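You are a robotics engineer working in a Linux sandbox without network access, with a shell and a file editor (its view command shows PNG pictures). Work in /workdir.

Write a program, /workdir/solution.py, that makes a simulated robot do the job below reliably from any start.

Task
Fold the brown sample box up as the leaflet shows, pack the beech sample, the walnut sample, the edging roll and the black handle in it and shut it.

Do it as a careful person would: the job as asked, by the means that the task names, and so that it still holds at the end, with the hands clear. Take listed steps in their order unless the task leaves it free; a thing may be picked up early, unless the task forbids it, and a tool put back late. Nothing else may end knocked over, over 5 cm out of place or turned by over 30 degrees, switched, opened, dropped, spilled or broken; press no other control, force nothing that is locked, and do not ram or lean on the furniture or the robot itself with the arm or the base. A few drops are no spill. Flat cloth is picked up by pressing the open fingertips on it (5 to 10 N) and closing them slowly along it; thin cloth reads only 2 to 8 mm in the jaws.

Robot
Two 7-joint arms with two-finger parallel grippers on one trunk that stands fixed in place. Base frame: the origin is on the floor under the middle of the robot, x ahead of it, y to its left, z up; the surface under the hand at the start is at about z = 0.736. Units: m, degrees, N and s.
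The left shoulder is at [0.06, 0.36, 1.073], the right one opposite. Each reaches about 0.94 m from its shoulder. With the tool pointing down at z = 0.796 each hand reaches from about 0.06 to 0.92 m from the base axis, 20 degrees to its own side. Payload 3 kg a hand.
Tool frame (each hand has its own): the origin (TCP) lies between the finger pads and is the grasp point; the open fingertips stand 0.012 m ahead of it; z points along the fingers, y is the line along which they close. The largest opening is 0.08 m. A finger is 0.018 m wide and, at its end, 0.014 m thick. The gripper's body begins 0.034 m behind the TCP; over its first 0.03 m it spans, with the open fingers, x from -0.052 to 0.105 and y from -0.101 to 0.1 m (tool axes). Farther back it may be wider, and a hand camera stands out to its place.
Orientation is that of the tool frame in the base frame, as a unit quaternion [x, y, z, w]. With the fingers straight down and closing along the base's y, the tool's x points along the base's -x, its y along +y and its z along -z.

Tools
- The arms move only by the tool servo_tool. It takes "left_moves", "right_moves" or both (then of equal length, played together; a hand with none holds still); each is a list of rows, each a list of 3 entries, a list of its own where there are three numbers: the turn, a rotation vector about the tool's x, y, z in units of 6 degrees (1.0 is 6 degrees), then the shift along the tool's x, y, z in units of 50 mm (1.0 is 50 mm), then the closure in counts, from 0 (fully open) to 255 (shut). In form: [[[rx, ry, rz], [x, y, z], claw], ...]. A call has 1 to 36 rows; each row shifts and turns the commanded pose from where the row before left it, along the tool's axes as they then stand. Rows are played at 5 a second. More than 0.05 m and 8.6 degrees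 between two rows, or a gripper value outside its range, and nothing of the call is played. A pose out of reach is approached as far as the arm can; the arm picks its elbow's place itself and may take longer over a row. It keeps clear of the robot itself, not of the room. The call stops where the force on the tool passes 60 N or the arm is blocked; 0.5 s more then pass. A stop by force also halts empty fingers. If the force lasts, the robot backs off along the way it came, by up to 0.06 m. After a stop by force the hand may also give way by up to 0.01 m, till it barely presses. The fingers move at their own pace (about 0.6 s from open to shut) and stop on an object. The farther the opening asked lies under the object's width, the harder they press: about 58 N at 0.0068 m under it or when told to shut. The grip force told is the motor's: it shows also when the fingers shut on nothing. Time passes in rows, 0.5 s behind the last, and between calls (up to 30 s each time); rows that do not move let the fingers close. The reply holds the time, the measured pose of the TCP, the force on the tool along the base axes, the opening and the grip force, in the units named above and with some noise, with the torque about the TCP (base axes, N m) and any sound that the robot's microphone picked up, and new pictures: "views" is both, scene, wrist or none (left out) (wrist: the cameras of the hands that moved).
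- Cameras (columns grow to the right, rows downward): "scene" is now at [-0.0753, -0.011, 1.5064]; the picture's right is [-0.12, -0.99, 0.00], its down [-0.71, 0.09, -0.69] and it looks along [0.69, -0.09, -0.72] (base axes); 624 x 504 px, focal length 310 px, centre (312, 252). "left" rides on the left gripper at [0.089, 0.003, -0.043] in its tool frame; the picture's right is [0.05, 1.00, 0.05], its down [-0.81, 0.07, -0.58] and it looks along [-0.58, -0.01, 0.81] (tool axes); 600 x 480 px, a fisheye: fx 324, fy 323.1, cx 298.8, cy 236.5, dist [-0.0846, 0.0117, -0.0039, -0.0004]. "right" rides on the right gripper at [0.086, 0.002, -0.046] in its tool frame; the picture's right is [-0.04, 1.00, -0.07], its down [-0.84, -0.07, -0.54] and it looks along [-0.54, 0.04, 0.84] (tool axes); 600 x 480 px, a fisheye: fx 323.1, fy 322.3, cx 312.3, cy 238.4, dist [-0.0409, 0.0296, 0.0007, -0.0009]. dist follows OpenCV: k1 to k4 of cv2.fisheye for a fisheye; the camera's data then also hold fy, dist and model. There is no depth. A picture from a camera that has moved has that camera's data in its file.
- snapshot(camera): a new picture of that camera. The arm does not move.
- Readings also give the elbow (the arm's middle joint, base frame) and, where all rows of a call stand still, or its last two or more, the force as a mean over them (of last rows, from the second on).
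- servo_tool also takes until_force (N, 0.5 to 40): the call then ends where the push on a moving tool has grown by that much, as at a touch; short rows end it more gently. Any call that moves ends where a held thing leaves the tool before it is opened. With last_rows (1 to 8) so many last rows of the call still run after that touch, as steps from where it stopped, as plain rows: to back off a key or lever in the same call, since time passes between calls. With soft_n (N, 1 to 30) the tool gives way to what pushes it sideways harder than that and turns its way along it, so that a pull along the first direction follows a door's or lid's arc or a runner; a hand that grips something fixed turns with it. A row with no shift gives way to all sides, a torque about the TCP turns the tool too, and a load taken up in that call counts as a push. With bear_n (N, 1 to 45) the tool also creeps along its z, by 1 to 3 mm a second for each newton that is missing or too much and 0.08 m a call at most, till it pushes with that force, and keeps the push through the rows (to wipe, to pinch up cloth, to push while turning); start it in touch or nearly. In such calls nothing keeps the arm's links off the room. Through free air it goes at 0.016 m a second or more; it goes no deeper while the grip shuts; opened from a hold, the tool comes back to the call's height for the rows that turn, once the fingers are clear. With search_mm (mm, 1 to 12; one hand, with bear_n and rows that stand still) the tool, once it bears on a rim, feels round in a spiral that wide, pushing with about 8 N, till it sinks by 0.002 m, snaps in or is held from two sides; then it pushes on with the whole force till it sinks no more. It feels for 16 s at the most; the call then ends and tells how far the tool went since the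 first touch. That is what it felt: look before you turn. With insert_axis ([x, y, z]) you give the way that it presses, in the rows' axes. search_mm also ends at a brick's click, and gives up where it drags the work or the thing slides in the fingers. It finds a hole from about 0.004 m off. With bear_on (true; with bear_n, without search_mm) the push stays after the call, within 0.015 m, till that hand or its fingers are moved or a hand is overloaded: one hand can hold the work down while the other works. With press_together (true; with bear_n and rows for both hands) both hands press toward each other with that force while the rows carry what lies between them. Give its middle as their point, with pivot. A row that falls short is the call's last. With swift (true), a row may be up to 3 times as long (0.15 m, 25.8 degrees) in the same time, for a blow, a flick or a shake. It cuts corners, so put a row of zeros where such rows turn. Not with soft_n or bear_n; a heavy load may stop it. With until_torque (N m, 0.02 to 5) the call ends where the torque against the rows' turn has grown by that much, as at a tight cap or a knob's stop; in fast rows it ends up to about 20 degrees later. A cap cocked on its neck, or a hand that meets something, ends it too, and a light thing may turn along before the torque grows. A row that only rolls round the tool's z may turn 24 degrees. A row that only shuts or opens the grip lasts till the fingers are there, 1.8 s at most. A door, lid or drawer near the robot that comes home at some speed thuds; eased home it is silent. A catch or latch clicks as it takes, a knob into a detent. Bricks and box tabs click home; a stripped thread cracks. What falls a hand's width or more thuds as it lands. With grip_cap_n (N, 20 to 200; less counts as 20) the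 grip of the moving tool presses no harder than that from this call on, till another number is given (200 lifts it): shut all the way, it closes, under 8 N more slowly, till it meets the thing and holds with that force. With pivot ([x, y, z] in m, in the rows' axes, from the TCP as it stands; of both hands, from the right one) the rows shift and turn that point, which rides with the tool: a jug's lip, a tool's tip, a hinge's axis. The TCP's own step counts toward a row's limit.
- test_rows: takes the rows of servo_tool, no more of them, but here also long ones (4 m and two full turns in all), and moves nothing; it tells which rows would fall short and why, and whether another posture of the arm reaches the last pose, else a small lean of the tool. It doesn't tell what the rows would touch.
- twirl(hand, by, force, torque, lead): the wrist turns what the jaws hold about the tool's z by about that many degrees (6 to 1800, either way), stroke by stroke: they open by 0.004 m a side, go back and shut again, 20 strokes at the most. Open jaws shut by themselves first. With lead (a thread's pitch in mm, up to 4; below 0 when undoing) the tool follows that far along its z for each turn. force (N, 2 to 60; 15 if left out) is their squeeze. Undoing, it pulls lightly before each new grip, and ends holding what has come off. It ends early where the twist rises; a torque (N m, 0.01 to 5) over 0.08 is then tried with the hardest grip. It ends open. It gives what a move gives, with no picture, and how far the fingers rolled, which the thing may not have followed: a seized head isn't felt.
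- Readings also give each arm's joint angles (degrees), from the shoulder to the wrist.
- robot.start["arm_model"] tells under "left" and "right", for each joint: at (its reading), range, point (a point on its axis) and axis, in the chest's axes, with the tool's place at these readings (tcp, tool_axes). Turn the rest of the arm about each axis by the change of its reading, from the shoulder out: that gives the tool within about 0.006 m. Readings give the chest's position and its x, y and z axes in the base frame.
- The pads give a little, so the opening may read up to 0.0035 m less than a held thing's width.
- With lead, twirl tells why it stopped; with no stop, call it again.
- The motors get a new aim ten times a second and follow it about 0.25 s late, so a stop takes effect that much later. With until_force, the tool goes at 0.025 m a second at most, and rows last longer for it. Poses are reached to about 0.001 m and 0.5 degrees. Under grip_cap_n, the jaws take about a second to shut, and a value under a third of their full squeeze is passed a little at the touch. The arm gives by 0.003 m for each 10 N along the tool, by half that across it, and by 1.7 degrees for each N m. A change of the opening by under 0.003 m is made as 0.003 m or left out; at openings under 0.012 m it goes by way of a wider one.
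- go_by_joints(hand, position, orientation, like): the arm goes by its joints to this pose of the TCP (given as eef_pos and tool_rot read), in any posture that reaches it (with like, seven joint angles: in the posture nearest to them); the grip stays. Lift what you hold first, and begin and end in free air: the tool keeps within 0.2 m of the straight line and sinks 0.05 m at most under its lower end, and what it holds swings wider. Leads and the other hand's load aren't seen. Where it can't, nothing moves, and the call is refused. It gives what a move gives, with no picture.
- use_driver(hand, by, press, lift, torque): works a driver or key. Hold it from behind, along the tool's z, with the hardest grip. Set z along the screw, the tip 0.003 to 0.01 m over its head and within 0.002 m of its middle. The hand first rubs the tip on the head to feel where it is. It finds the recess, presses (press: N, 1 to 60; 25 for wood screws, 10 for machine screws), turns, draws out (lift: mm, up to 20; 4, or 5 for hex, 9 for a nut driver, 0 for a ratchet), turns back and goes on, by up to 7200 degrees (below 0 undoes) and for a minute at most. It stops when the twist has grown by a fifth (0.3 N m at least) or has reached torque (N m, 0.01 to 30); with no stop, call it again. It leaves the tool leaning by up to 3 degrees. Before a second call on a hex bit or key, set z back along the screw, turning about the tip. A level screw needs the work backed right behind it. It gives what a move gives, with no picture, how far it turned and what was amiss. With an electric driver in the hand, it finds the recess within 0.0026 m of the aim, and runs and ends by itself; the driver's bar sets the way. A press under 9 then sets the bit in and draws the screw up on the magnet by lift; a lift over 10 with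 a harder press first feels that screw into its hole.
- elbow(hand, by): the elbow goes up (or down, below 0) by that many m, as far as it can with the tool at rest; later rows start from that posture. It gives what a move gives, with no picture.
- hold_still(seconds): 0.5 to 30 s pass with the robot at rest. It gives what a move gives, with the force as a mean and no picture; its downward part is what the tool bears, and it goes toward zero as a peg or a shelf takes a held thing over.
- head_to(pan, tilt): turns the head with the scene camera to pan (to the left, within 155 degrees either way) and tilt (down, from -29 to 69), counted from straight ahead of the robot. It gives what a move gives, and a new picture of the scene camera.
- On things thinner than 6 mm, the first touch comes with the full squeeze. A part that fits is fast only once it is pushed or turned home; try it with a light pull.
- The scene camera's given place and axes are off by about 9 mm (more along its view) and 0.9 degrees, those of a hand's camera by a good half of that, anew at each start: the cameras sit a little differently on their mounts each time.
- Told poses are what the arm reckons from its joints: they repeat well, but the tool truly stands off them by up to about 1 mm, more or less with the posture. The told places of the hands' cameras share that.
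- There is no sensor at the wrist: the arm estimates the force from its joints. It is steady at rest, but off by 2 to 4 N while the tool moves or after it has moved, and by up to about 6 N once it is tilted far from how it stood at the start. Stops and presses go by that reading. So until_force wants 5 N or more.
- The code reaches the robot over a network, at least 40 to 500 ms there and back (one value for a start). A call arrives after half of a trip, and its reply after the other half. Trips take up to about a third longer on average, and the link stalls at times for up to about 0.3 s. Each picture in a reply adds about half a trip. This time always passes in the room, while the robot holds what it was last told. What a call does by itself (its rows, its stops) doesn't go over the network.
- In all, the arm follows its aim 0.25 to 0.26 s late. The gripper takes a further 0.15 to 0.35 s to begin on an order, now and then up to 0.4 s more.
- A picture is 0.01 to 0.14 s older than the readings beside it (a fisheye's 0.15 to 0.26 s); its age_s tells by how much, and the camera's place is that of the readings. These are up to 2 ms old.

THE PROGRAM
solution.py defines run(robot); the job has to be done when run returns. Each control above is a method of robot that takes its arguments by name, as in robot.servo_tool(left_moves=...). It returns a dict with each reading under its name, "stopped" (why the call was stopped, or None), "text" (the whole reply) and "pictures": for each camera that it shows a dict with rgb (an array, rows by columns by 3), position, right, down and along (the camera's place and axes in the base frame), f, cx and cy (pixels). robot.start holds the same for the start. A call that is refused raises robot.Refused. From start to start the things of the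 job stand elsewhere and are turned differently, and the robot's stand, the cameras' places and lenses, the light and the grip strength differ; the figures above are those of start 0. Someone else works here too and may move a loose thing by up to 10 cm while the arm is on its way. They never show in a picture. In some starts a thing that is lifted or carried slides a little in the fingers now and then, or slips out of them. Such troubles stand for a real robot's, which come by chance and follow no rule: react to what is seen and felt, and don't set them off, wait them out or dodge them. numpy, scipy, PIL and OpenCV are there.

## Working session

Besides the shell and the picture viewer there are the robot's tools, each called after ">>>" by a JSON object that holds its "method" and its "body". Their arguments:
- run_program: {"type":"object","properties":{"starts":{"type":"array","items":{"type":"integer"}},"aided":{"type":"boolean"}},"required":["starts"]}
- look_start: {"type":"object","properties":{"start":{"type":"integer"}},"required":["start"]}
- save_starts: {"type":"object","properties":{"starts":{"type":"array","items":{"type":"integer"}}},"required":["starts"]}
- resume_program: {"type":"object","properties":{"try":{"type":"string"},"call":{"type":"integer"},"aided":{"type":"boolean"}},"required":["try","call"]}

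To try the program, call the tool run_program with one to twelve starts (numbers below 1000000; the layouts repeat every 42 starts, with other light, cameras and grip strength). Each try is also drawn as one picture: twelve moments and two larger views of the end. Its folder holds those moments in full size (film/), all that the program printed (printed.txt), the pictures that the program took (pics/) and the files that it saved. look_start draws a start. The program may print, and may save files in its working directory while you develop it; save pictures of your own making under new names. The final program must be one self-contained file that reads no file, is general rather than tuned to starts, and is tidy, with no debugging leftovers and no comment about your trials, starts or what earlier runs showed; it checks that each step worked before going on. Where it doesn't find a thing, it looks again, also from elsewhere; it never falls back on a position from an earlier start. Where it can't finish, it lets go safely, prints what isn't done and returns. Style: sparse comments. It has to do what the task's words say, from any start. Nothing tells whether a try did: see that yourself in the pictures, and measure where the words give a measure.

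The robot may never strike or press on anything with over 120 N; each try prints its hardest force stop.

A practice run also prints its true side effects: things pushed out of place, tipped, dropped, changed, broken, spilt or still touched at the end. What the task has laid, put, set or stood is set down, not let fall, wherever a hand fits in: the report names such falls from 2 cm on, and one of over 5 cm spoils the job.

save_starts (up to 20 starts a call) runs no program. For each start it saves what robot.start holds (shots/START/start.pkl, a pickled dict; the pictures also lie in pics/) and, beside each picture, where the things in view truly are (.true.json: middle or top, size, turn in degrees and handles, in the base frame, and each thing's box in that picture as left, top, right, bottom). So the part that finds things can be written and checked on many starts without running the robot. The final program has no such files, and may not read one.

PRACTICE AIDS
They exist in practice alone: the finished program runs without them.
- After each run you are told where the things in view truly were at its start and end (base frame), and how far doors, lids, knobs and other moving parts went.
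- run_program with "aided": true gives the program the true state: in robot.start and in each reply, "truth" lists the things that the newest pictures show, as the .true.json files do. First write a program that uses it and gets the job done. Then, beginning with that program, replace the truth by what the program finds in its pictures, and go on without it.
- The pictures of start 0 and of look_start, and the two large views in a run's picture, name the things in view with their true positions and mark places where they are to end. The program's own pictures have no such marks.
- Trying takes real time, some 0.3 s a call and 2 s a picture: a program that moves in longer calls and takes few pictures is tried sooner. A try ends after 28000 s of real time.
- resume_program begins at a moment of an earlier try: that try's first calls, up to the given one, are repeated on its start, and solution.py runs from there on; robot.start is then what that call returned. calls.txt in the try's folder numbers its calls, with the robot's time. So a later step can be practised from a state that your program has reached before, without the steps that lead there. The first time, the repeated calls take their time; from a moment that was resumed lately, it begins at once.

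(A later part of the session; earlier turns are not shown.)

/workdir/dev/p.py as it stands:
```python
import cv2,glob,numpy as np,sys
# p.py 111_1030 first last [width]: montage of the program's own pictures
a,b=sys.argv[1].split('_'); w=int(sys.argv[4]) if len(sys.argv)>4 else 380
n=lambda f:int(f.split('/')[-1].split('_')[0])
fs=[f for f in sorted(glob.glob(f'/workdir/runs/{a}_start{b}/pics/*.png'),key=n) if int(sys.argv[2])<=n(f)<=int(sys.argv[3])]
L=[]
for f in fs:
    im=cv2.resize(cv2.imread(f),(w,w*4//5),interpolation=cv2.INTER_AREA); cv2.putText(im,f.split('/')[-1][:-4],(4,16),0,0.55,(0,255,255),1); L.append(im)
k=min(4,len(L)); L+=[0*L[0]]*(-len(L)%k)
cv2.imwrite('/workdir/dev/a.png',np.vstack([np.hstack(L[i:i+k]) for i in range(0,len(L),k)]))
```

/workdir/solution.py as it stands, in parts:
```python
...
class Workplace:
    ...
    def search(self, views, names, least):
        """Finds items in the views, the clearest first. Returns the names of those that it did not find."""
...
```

View /workdir/dev/a.png

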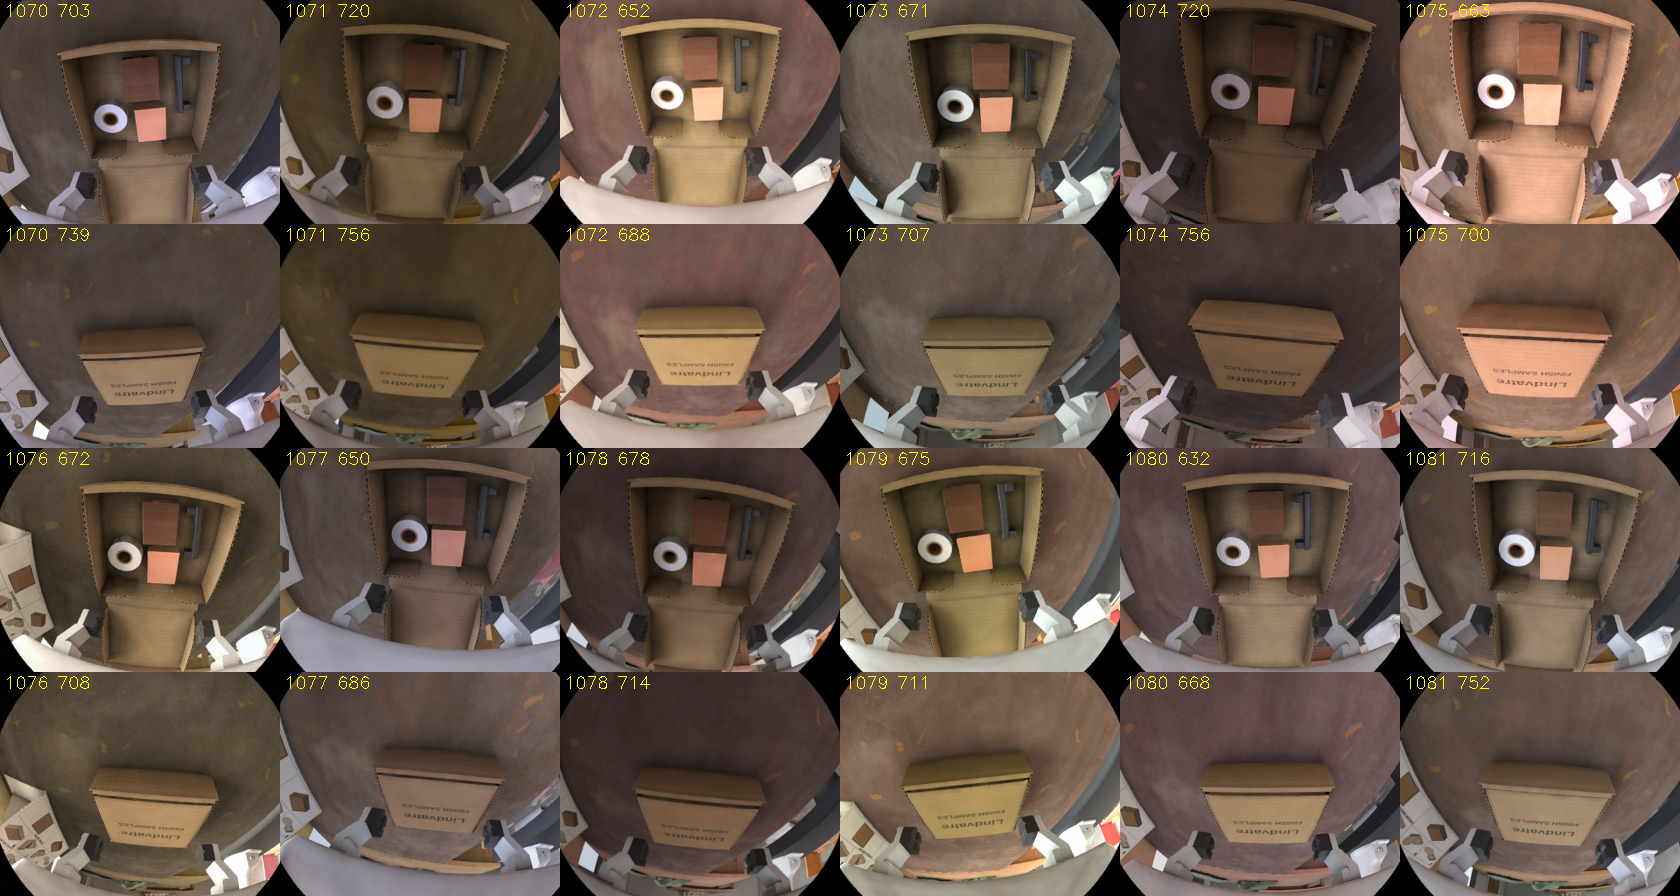

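View /workdir/runs/118_start1079/film.png

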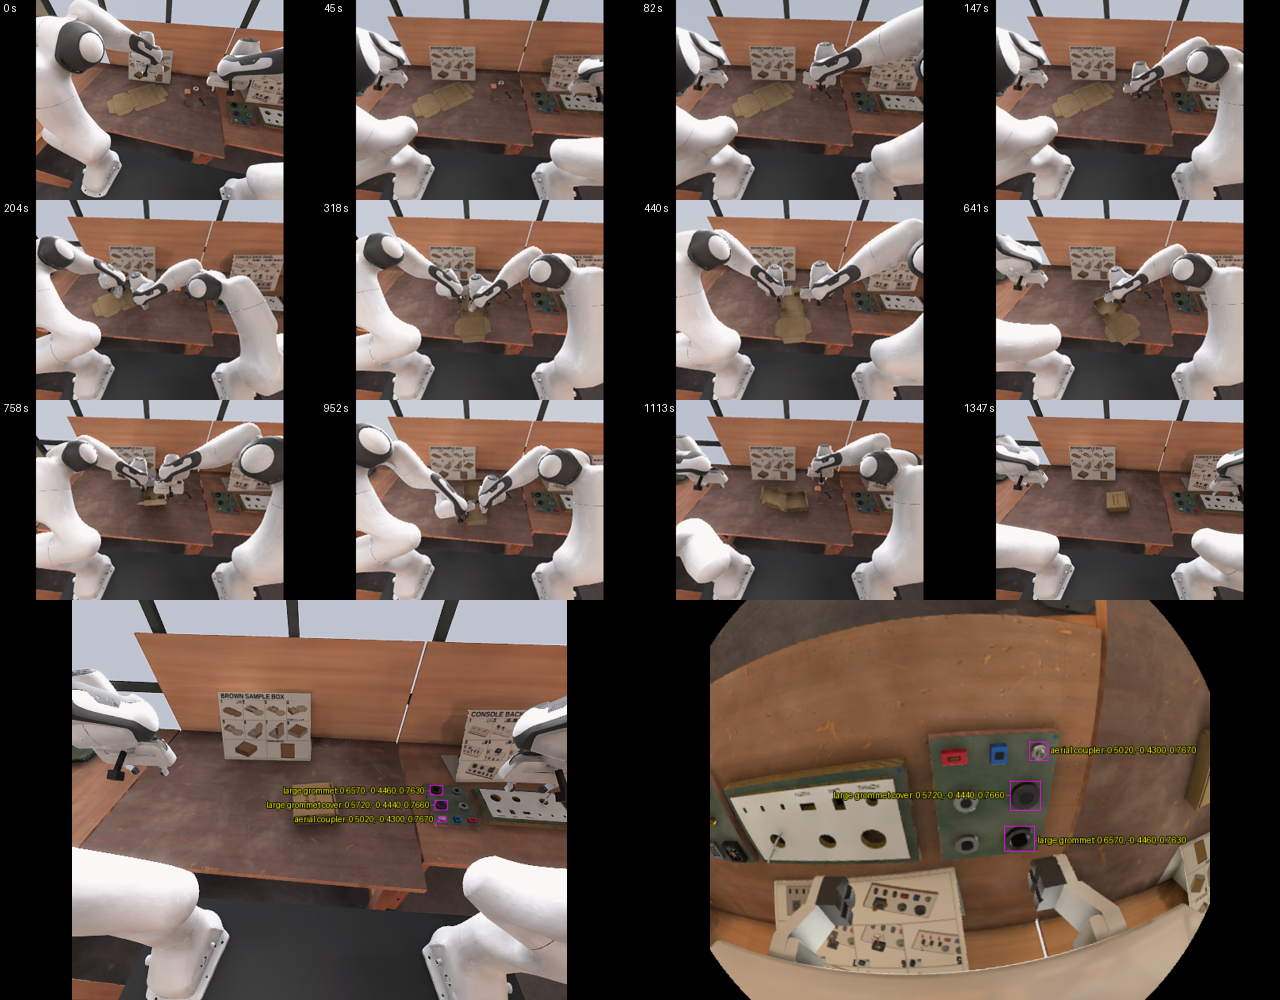

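```bash
cd /workdir && python3 - <<'E'
import glob
for r in sorted(glob.glob('runs/11[5-8]_start*')):
    L=[l.split() for l in open(r+'/calls.txt') if l[0].isdigit()]
    seg=[];n=0
    for l in L:
        if l[3]=='hold_still': seg.append(n);n=0
        elif l[3]=='servo_tool': n+=1
    seg.append(n)
    print(r[-4:],len(seg),' '.join(map(str,seg)))
E
cat runs/11[5-8]_start*/printed.txt | sort | uniq -c | cut -c1-150 | head
```

```text
1040 96 1 1 1 1 7 1 1 1 1 1 3 1 12 3 1 12 3 0 1 15 2 5 9 1 15 2 4 8 6 2 8 6 2 8 6 2 8 6 2 8 6 14 5 6 2 5 8 2 9 6 2 1 4 8 10 8 3 2 6 3 1 4 8 10 8 3 2 6 2 8 1 18 2 6 1 2 1 12 0 2 1 12 0 2 1 12 0 2 1 12 0 12 11 4 0 1
1041 103 1 1 1 1 7 1 1 1 1 1 3 1 12 3 1 12 3 0 1 17 2 5 9 1 15 2 4 8 6 2 8 6 2 8 6 2 8 6 2 8 6 14 5 6 2 5 8 2 9 6 2 1 4 8 10 8 3 2 6 3 1 4 8 10 8 3 2 6 2 8 1 17 2 7 1 2 1 12 0 2 1 12 0 2 1 4 3 1 1 1 2 1 12 0 2 1 12 0 12 11 4 0 1
1042 106 1 1 1 1 7 1 1 1 1 1 3 1 4 3 1 1 1 2 1 12 3 1 12 3 1 12 3 0 1 15 2 5 9 1 15 2 4 8 6 2 8 6 2 8 6 2 8 6 2 8 6 14 5 6 2 5 8 2 9 6 2 1 4 10 10 8 3 2 6 3 1 4 8 10 8 3 2 6 2 8 1 17 2 6 1 2 1 12 0 2 1 12 0 2 1 12 0 2 1 12 0 12 11 4 0 1
1043 112 1 1 1 1 7 1 1 1 1 1 3 1 12 3 1 12 3 0 1 15 2 5 9 1 14 2 4 8 6 2 8 6 2 8 6 2 8 6 2 8 6 14 5 7 2 5 8 2 9 6 2 1 4 9 10 8 3 2 6 3 1 4 8 10 8 3 2 6 2 8 1 17 2 6 1 2 1 4 3 1 1 1 5 0 3 1 12 4 1 11 0 3 1 12 0 2 1 12 0 2 1 12 0 2 1 12 0 12 11 4 0 1
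1044 96 1 1 1 1 7 1 1 1 1 1 3 1 12 3 1 12 3 0 1 15 2 5 9 1 14 2 4 8 6 2 8 6 2 8 6 2 8 6 2 8 6 14 5 6 2 5 8 2 9 6 2 1 4 8 10 8 3 2 6 3 1 4 8 10 8 3 2 6 2 8 1 17 2 7 1 2 1 12 0 2 1 12 0 2 1 12 0 2 1 12 0 12 11 4 0 1
1045 93 1 1 1 1 7 1 1 1 1 1 3 1 12 3 0 1 15 2 5 9 1 15 2 4 8 6 2 8 6 2 8 6 2 8 6 2 8 6 14 5 6 2 5 8 2 9 6 2 1 4 9 10 8 3 2 6 3 1 4 9 10 8 3 2 6 2 8 1 18 2 7 1 2 1 12 0 2 1 12 0 2 1 12 0 2 1 12 0 12 11 4 0 1
1046 99 1 1 1 1 7 1 1 1 1 1 3 1 12 3 1 12 3 1 12 3 0 1 14 2 5 9 1 14 2 4 8 6 2 8 6 2 8 6 2 8 6 2 8 6 14 5 6 2 5 8 2 9 6 2 1 4 8 10 8 3 2 6 3 1 4 9 10 8 3 2 6 2 8 1 17 2 7 1 2 1 12 0 2 1 12 0 2 1 12 0 2 1 12 0 12 11 4 0 1
1047 90 1 1 1 1 7 1 1 1 1 1 3 0 1 15 2 5 9 1 14 2 4 8 6 2 8 6 2 8 6 2 8 6 2 8 6 14 5 6 2 5 8 2 9 6 2 1 4 9 10 8 3 2 6 3 1 4 9 10 8 3 2 6 2 8 1 18 2 6 1 2 1 12 0 2 1 12 0 2 1 12 0 2 1 12 0 12 11 4 0 1
1048 90 1 1 1 1 7 1 1 1 1 1 3 0 1 15 2 5 9 1 14 2 4 8 6 2 8 6 2 8 6 2 8 6 2 8 6 14 5 6 2 5 8 2 9 6 2 1 4 9 10 8 3 2 6 3 1 4 9 10 8 3 2 6 2 8 1 17 2 6 1 2 1 12 0 2 1 12 0 2 1 12 0 2 1 12 0 12 11 4 0 1
1049 102 1 1 1 1 7 1 1 1 1 1 3 1 12 3 1 12 3 1 12 3 1 12 3 0 1 15 2 5 9 1 15 2 4 8 6 2 8 6 2 8 6 2 8 6 2 8 6 14 5 6 2 5 8 2 9 6 2 1 4 9 10 8 3 2 6 3 1 4 9 10 8 3 2 6 2 8 1 17 2 6 1 2 1 12 0 2 1 12 0 2 1 12 0 2 1 12 0 12 11 4 0 1
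1050 105 1 1 1 1 7 1 1 1 1 1 3 1 4 3 1 1 1 2 1 12 3 1 12 3 0 1 15 2 5 9 1 14 2 4 8 6 2 8 6 2 8 6 2 8 6 2 8 6 14 2 2 5 6 2 5 8 2 9 6 2 1 4 9 10 8 3 2 6 3 1 4 8 10 8 3 2 6 2 8 1 18 2 7 1 2 1 12 0 2 1 12 0 2 1 12 0 2 1 12 0 12 11 4 0 1
1051 99 1 1 1 1 7 1 1 1 1 1 3 1 12 3 1 12 3 1 12 3 0 1 16 2 5 9 1 16 2 4 8 6 2 8 6 2 8 6 2 8 6 2 8 6 14 5 6 2 5 8 2 9 6 2 1 4 8 10 8 3 2 6 3 1 4 8 10 8 3 2 6 2 8 1 17 2 7 1 2 1 12 0 2 1 12 0 2 1 12 0 2 1 12 0 12 11 4 0 1
1052 112 1 1 1 1 7 1 1 1 1 1 3 1 4 3 1 1 1 2 1 12 3 1 12 3 1 12 3 0 1 14 2 5 9 1 15 2 4 8 6 2 8 6 2 8 6 2 8 6 2 8 6 14 5 6 2 5 8 2 9 6 2 1 4 10 10 8 3 2 6 3 1 4 10 10 8 3 2 6 2 8 1 17 2 7 1 2 1 12 0 2 1 12 0 2 1 12 0 2 5 0 3 1 12 4 1 12 0 12 11 4 0 1
1053 93 1 1 1 1 7 1 1 1 1 1 3 1 12 3 0 1 17 2 5 9 1 14 2 4 8 6 2 8 6 2 8 6 2 8 6 2 8 6 15 5 6 2 5 8 2 9 6 2 1 4 9 10 8 3 2 6 3 1 4 9 10 8 3 2 6 2 8 1 17 2 6 1 2 1 12 0 2 1 12 0 2 1 12 0 2 1 12 0 12 11 4 0 1
1054 102 1 1 1 1 7 1 1 1 1 1 2 1 1 1 1 1 2 1 12 3 0 1 15 2 5 9 1 15 2 4 8 6 2 8 6 2 8 6 2 8 6 2 8 6 14 5 7 2 5 8 2 9 6 2 1 4 10 10 8 3 2 6 3 1 4 9 10 8 3 2 6 2 8 1 18 2 7 1 2 1 12 0 2 1 12 0 2 1 12 0 2 1 12 4 1 12 0 12 11 4 0 1
1055 90 1 1 1 1 7 1 1 1 1 1 3 0 1 15 2 5 9 1 15 2 4 8 6 2 8 6 2 8 6 2 8 6 2 8 6 14 5 6 2 5 8 2 9 6 2 1 4 9 10 8 3 2 6 3 1 4 8 10 8 3 2 6 2 8 1 18 2 6 1 2 1 12 0 2 1 12 0 2 1 12 0 2 1 12 0 12 11 4 0 1
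1056 111 1 1 1 1 7 1 1 1 1 1 3 1 12 3 0 1 14 2 5 9 1 14 2 4 8 6 2 8 6 2 8 6 2 8 6 2 8 6 14 2 2 2 2 2 2 2 2 2 2 2 5 6 2 5 8 2 9 6 2 1 4 9 10 8 3 2 6 3 1 4 9 10 8 3 2 6 2 8 1 17 2 6 1 2 1 12 0 2 1 4 3 1 1 1 2 1 12 0 2 1 12 0 2 1 12 0 12 11 4 0 1
1057 90 1 1 1 1 7 1 1 1 1 1 3 0 1 15 2 5 9 1 15 2 4 8 6 2 8 6 2 8 6 2 8 6 2 8 6 14 5 6 2 5 8 2 9 6 2 1 4 9 10 8 3 2 6 3 1 4 10 10 8 3 2 6 2 8 1 17 2 6 1 2 1 12 0 2 1 12 0 2 1 12 0 2 1 12 0 12 11 4 0 1
1058 109 1 1 1 1 7 1 1 1 1 1 3 1 4 3 1 1 1 1 1 1 2 1 12 3 1 12 3 1 12 3 0 1 15 2 5 9 1 15 2 4 8 6 2 8 6 2 8 6 2 8 6 2 8 6 14 5 6 2 5 8 2 9 6 2 1 4 8 10 8 3 2 6 3 1 4 8 10 8 3 2 6 2 8 1 17 2 7 1 2 1 12 0 2 1 12 0 2 1 12 0 2 1 12 0 12 11 4 0 1
1059 99 1 1 1 1 7 1 1 1 1 1 3 1 12 3 1 12 3 1 12 3 0 1 15 2 5 9 1 15 2 4 8 6 2 8 6 2 8 6 2 8 6 2 8 6 14 5 6 2 5 8 2 9 6 2 1 4 8 10 8 3 2 6 3 1 4 9 10 8 3 2 6 2 8 1 17 2 6 1 2 1 12 0 2 1 12 0 2 1 12 0 2 1 12 0 12 11 4 0 1
1060 93 1 1 1 1 7 1 1 1 1 1 3 1 12 3 0 1 15 2 5 9 1 15 2 4 8 6 2 8 6 2 8 6 2 8 6 2 8 6 14 5 6 2 5 8 2 9 6 2 1 4 8 10 8 3 2 6 3 1 4 9 10 8 3 2 6 2 8 1 18 2 7 1 2 1 12 0 2 1 12 0 2 1 12 0 2 1 12 0 12 11 4 0 1
1061 99 1 1 1 1 7 1 1 1 1 1 3 1 12 3 1 12 3 0 1 14 2 5 9 1 14 2 4 8 6 2 8 6 2 8 6 2 8 6 2 8 6 14 5 6 2 5 8 2 9 6 2 1 4 8 10 8 3 2 6 3 1 4 9 10 8 3 2 6 2 8 1 17 2 7 1 2 1 12 0 2 1 12 0 2 1 12 0 2 1 12 4 1 12 0 12 11 4 0 1
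1062 96 1 1 1 1 7 1 1 1 1 1 3 1 12 3 1 12 3 0 1 16 2 5 9 1 15 2 4 8 6 2 8 6 2 8 6 2 8 6 2 8 6 14 5 6 2 5 8 2 9 6 2 1 4 8 10 8 3 2 6 3 1 4 10 10 8 3 2 6 2 8 1 17 2 7 1 2 1 12 0 2 1 12 0 2 1 12 0 2 1 12 0 12 11 4 0 1
1063 103 1 1 1 1 7 1 1 1 1 1 3 1 12 3 1 12 3 0 1 15 2 5 9 1 14 2 4 8 6 2 8 6 2 8 6 2 8 6 2 8 6 14 5 6 2 5 8 2 9 6 2 1 4 11 10 8 3 2 6 3 1 4 10 10 8 3 2 6 2 8 1 17 2 7 1 2 1 12 0 2 1 12 0 2 1 4 3 1 1 1 2 1 12 0 2 1 12 0 12 11 4 0 1
1064 99 1 1 1 1 7 1 1 1 1 1 3 1 12 3 1 12 3 1 12 2 0 1 15 2 5 9 1 15 2 4 8 6 2 8 6 2 8 6 2 8 6 2 8 6 14 5 6 2 5 8 2 9 6 2 1 4 9 10 8 3 2 6 3 1 4 8 10 8 3 2 6 2 8 1 17 2 6 1 2 1 12 0 2 1 12 0 2 1 12 0 2 1 12 0 12 11 4 0 1
1065 93 1 1 1 1 7 1 1 1 1 1 3 1 12 3 0 1 15 2 5 9 1 15 2 4 8 6 2 8 6 2 8 6 2 8 6 2 8 6 14 5 6 2 5 8 2 9 6 2 1 4 8 10 8 3 2 6 3 1 4 10 10 8 3 2 6 2 8 1 17 2 7 1 2 1 12 0 2 1 12 0 2 1 12 0 2 1 12 0 12 11 4 0 1
1066 93 1 1 1 1 7 1 1 1 1 1 3 1 12 3 0 1 15 2 5 9 1 15 2 4 8 6 2 8 6 2 8 6 2 8 6 2 8 6 14 5 6 2 5 8 2 9 6 2 1 4 9 10 8 3 2 6 3 1 4 8 10 8 3 2 6 2 8 1 17 2 7 1 2 1 12 0 2 1 12 0 2 1 12 0 2 1 12 0 12 11 4 0 1
1067 106 1 1 1 1 7 1 1 1 1 1 3 1 12 3 1 4 3 1 1 1 2 1 12 3 1 12 3 0 1 15 2 5 9 1 14 2 4 8 6 2 8 6 2 8 6 2 8 6 2 8 6 14 5 6 2 5 8 2 9 6 2 1 4 9 10 8 3 2 6 3 1 4 11 10 8 3 2 6 2 8 1 17 2 7 1 2 1 12 0 2 1 12 0 2 1 12 0 2 1 12 0 12 11 4 0 1
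1068 106 1 1 1 1 7 1 1 1 1 1 3 1 12 3 1 12 3 1 12 3 0 1 15 2 5 9 1 15 2 4 8 6 2 8 6 2 8 6 2 8 6 2 8 6 14 5 6 2 5 8 2 9 6 2 1 4 8 10 8 3 2 6 3 1 4 10 10 8 3 2 6 2 8 1 17 2 6 1 2 1 12 0 2 1 4 3 1 1 1 2 1 12 0 2 1 12 0 2 1 12 0 12 11 4 0 1
1069 93 1 1 1 1 7 1 1 1 1 1 3 1 12 3 0 1 15 2 5 9 1 14 2 4 8 6 2 8 6 2 8 6 2 8 6 2 8 6 14 5 7 2 5 8 2 9 6 2 1 4 10 10 9 3 2 6 3 1 4 10 10 8 3 2 6 2 8 1 17 2 6 1 2 1 12 0 2 1 12 0 2 1 12 0 2 1 12 0 12 11 4 0 1
1070 103 1 1 1 1 7 1 1 1 1 1 3 1 12 3 1 12 3 0 1 15 2 5 9 1 15 2 4 8 6 2 8 6 2 8 6 2 8 6 2 8 6 14 5 6 2 5 8 2 9 6 2 1 4 8 10 8 3 2 6 3 1 4 8 10 8 3 2 6 2 8 1 17 2 7 1 2 1 12 0 2 1 12 0 2 1 4 3 1 1 1 2 1 12 0 2 1 12 0 12 11 4 0 1
1071 105 1 1 1 1 7 1 1 1 1 1 3 1 12 3 1 12 5 0 2 1 1 1 2 1 12 5 0 1 15 2 5 9 1 15 2 4 8 6 2 8 6 2 8 6 2 8 6 2 8 6 14 5 6 2 5 8 2 9 6 2 1 4 9 10 8 3 2 6 3 1 4 8 10 8 3 2 6 2 8 1 17 2 6 1 2 1 12 0 2 1 12 0 2 1 12 0 2 1 12 0 12 11 4 0 1
1072 93 1 1 1 1 7 1 1 1 1 1 3 1 12 3 0 1 15 2 5 9 1 14 2 4 8 6 2 8 6 2 8 6 2 8 6 2 8 6 14 5 6 2 5 8 2 9 6 2 1 4 8 10 8 3 2 6 3 1 4 8 10 8 3 2 6 2 8 1 17 2 6 1 2 1 12 0 2 1 12 0 2 1 12 0 2 1 12 0 12 11 4 0 1
1073 99 1 1 1 1 7 1 1 1 1 1 3 0 7 0 1 15 2 5 9 1 15 2 4 8 6 2 8 6 2 8 6 2 8 6 2 8 6 14 5 6 2 5 8 2 9 6 2 1 4 9 10 8 3 2 6 3 1 4 9 10 8 3 2 6 2 8 1 17 2 6 1 2 1 12 0 2 1 4 3 1 1 1 2 1 12 0 2 1 12 0 2 1 12 0 12 11 4 0 1
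1074 105 1 1 1 1 7 1 1 1 1 1 2 1 1 1 1 1 2 1 12 3 1 12 3 1 12 3 0 1 16 2 5 9 1 15 2 4 8 6 2 8 6 2 8 6 2 8 6 2 8 6 14 5 6 2 5 8 2 9 6 2 1 4 10 10 8 3 2 6 3 1 4 10 10 8 3 2 6 2 8 1 18 2 6 1 2 1 12 0 2 1 12 0 2 1 12 0 2 1 12 0 12 11 4 0 1
1075 94 1 1 1 1 7 1 1 1 1 1 3 1 12 3 0 1 15 2 5 9 1 15 2 4 8 6 2 8 6 2 8 6 2 8 6 2 8 6 14 2 5 6 2 5 8 2 9 6 2 1 4 9 10 8 3 2 6 3 1 4 13 10 8 3 2 6 2 8 1 18 2 7 1 2 1 12 0 2 1 12 0 2 1 12 0 2 1 12 0 12 11 4 0 1
1076 96 1 1 1 1 7 1 1 1 1 1 3 1 12 3 1 12 3 0 1 15 2 5 9 1 15 2 4 8 6 2 8 6 2 8 6 2 8 6 2 8 6 14 4 6 2 5 8 2 9 6 2 1 4 8 10 8 3 2 6 3 1 4 8 10 8 3 2 6 2 8 1 18 2 7 1 2 1 12 0 2 1 12 0 2 1 12 0 2 1 12 0 12 11 4 0 1
1077 93 1 1 1 1 7 1 1 1 1 1 3 1 12 3 0 1 15 2 5 9 1 15 2 4 8 6 2 8 6 2 8 6 2 8 6 2 8 6 14 5 6 2 5 8 2 9 6 2 1 4 10 10 8 3 2 6 3 1 4 8 10 8 3 2 6 2 8 1 17 2 7 1 2 1 12 0 2 1 12 0 2 1 12 0 2 1 12 0 12 11 4 0 1
1078 96 1 1 1 1 7 1 1 1 1 1 3 1 12 3 1 12 3 0 1 15 2 5 9 1 15 2 4 8 6 2 8 6 2 8 6 2 8 6 2 8 6 14 5 6 2 5 8 2 9 6 2 1 4 10 10 8 3 2 6 3 1 4 9 10 8 3 2 6 2 8 1 17 2 6 1 2 1 12 0 2 1 12 0 2 1 12 0 2 1 12 0 12 11 4 0 1
1079 96 1 1 1 1 7 1 1 1 1 1 3 1 12 3 1 12 3 0 1 15 2 5 9 1 15 2 4 8 6 2 8 6 2 8 6 2 8 6 2 8 6 14 5 6 2 5 8 2 9 6 2 1 4 8 10 8 3 2 6 3 1 4 8 10 8 3 2 6 2 8 1 17 2 6 1 2 1 12 0 2 1 12 0 2 1 12 0 2 1 12 0 12 11 4 0 1
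1080 90 1 1 1 1 7 1 1 1 1 1 3 0 1 15 2 5 9 1 15 2 4 8 6 2 8 6 2 8 6 2 8 6 2 8 6 14 5 6 2 5 8 2 9 6 2 1 4 8 10 8 3 2 6 3 1 4 10 10 8 3 2 6 2 8 1 18 2 6 1 2 1 12 0 2 1 12 0 2 1 12 0 2 1 12 0 12 11 4 0 1
1081 101 1 1 1 1 7 1 1 1 1 1 3 1 12 3 1 12 3 1 12 3 0 1 18 2 10 2 5 9 1 15 2 4 8 6 2 8 6 2 8 6 2 8 6 2 8 6 14 5 6 2 5 8 2 9 6 2 1 4 9 10 8 3 2 6 3 1 4 9 10 8 3 2 6 2 8 1 17 2 6 1 2 1 12 0 2 1 12 0 2 1 12 0 2 1 12 0 12 11 4 0 1
     42 The box is folded, packed and shut.
```

```bash
cd /workdir && python3 dev/p.py 116_1054 648 700 260 && cp dev/a.png dev/b.png && python3 dev/p.py 117_1061 640 692 260 && cp dev/a.png dev/c.png && python3 dev/p.py 118_1071 42 135 260 && python3 -c "
import cv2,numpy as np
cv2.imwrite('dev/b.png',np.vstack([cv2.imread('dev/b.png'),cv2.imread('dev/c.png')]))"
```

```text
(no output)
```

View /workdir/dev/b.png

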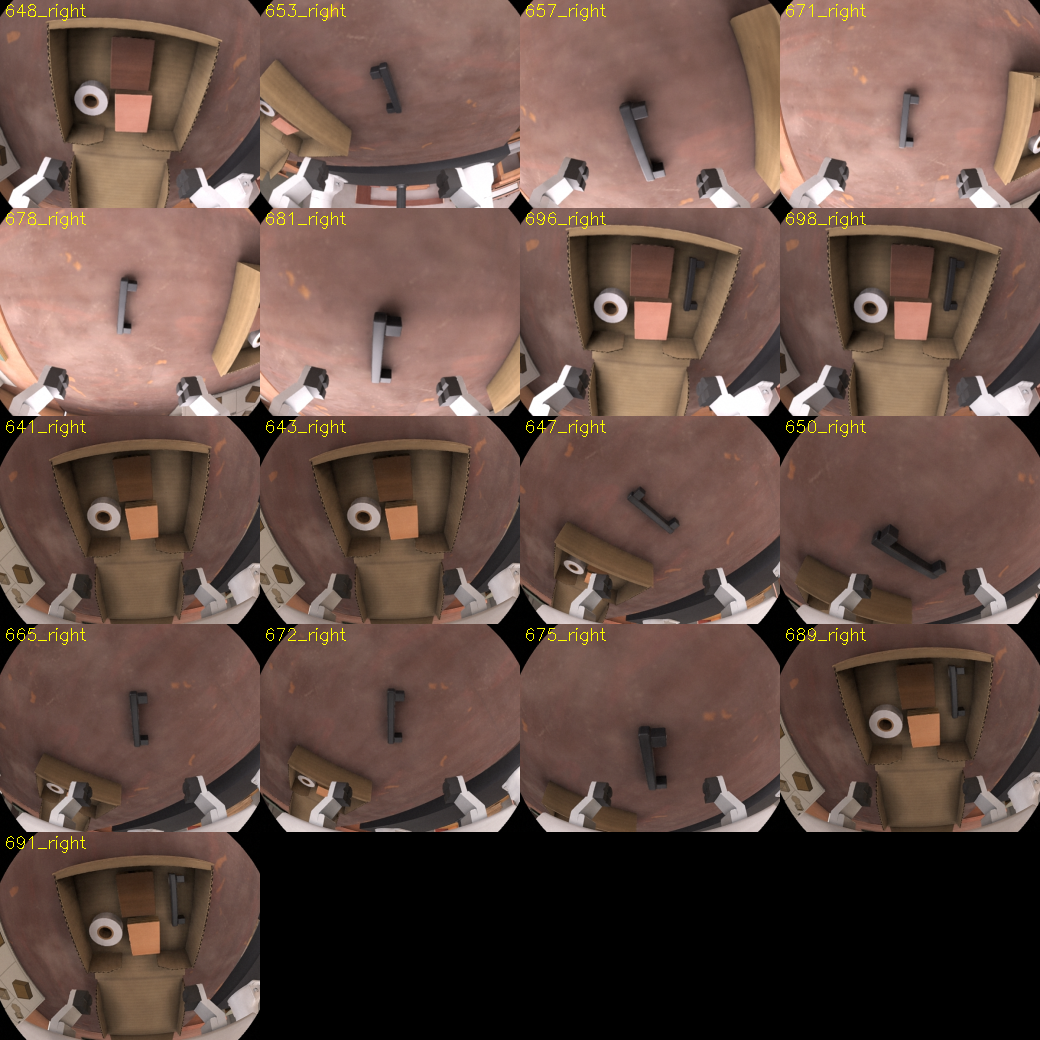

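View /workdir/dev/a.png

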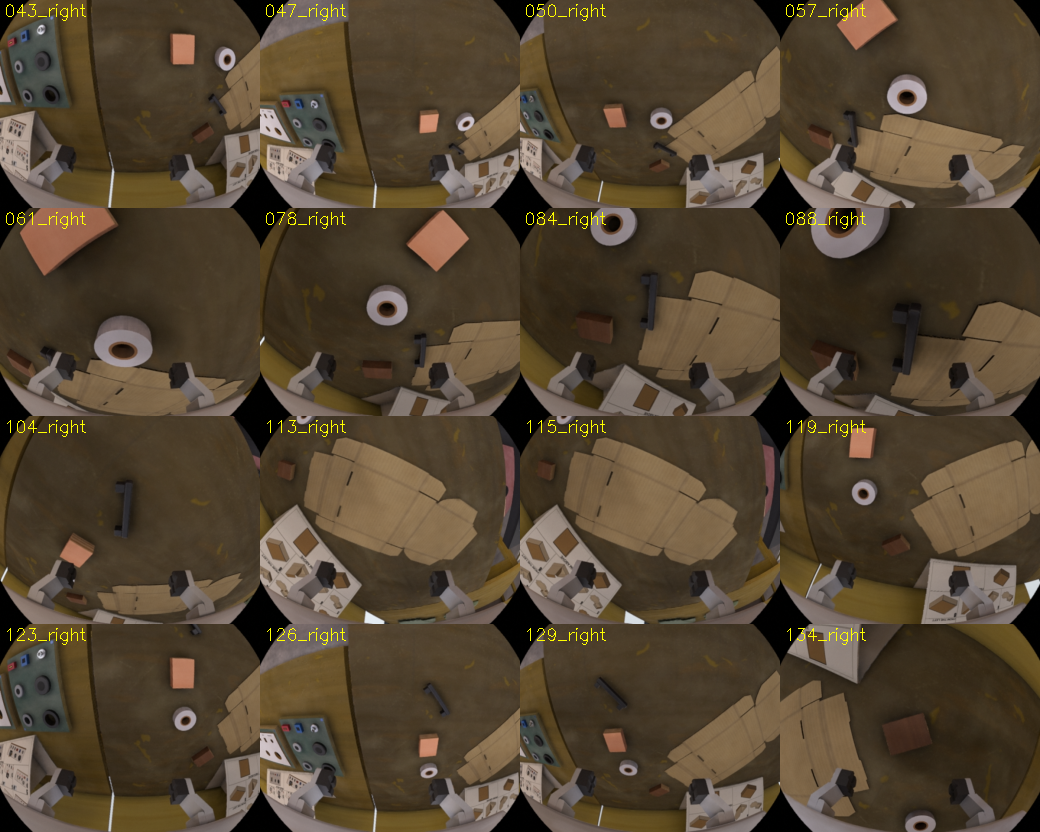

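```bash
cd /workdir && cmp solution.py runs/118_start1081/solution.py && echo "same as tested" && python3 - <<'E'
import ast,re
s=open('solution.py').read(); t=ast.parse(s)
names=[n.name for n in ast.walk(t) if isinstance(n,(ast.FunctionDef,ast.ClassDef))]
for n in t.body:
    if isinstance(n,ast.Assign): names+=[x.id for x in ast.walk(n.targets[0]) if isinstance(x,ast.Name)]
    if isinstance(n,(ast.Import,ast.ImportFrom)): names+=[a.asname or a.name for a in n.names]
print('unused:',[n for n in names if len(re.findall(r'\b'+n+r'\b',s))<2])
print([l.strip() for l in s.splitlines() if re.search(r'truth|open\(|pickle|imwrite|print\(|debug|trial',l)])
E
```

```text
same as tested
unused: ['run']
['print(f\'Stopped while {name}: {problem}. Not done: {", ".join(remaining)}.\')', "print('The box is folded, packed and shut.')"]
```

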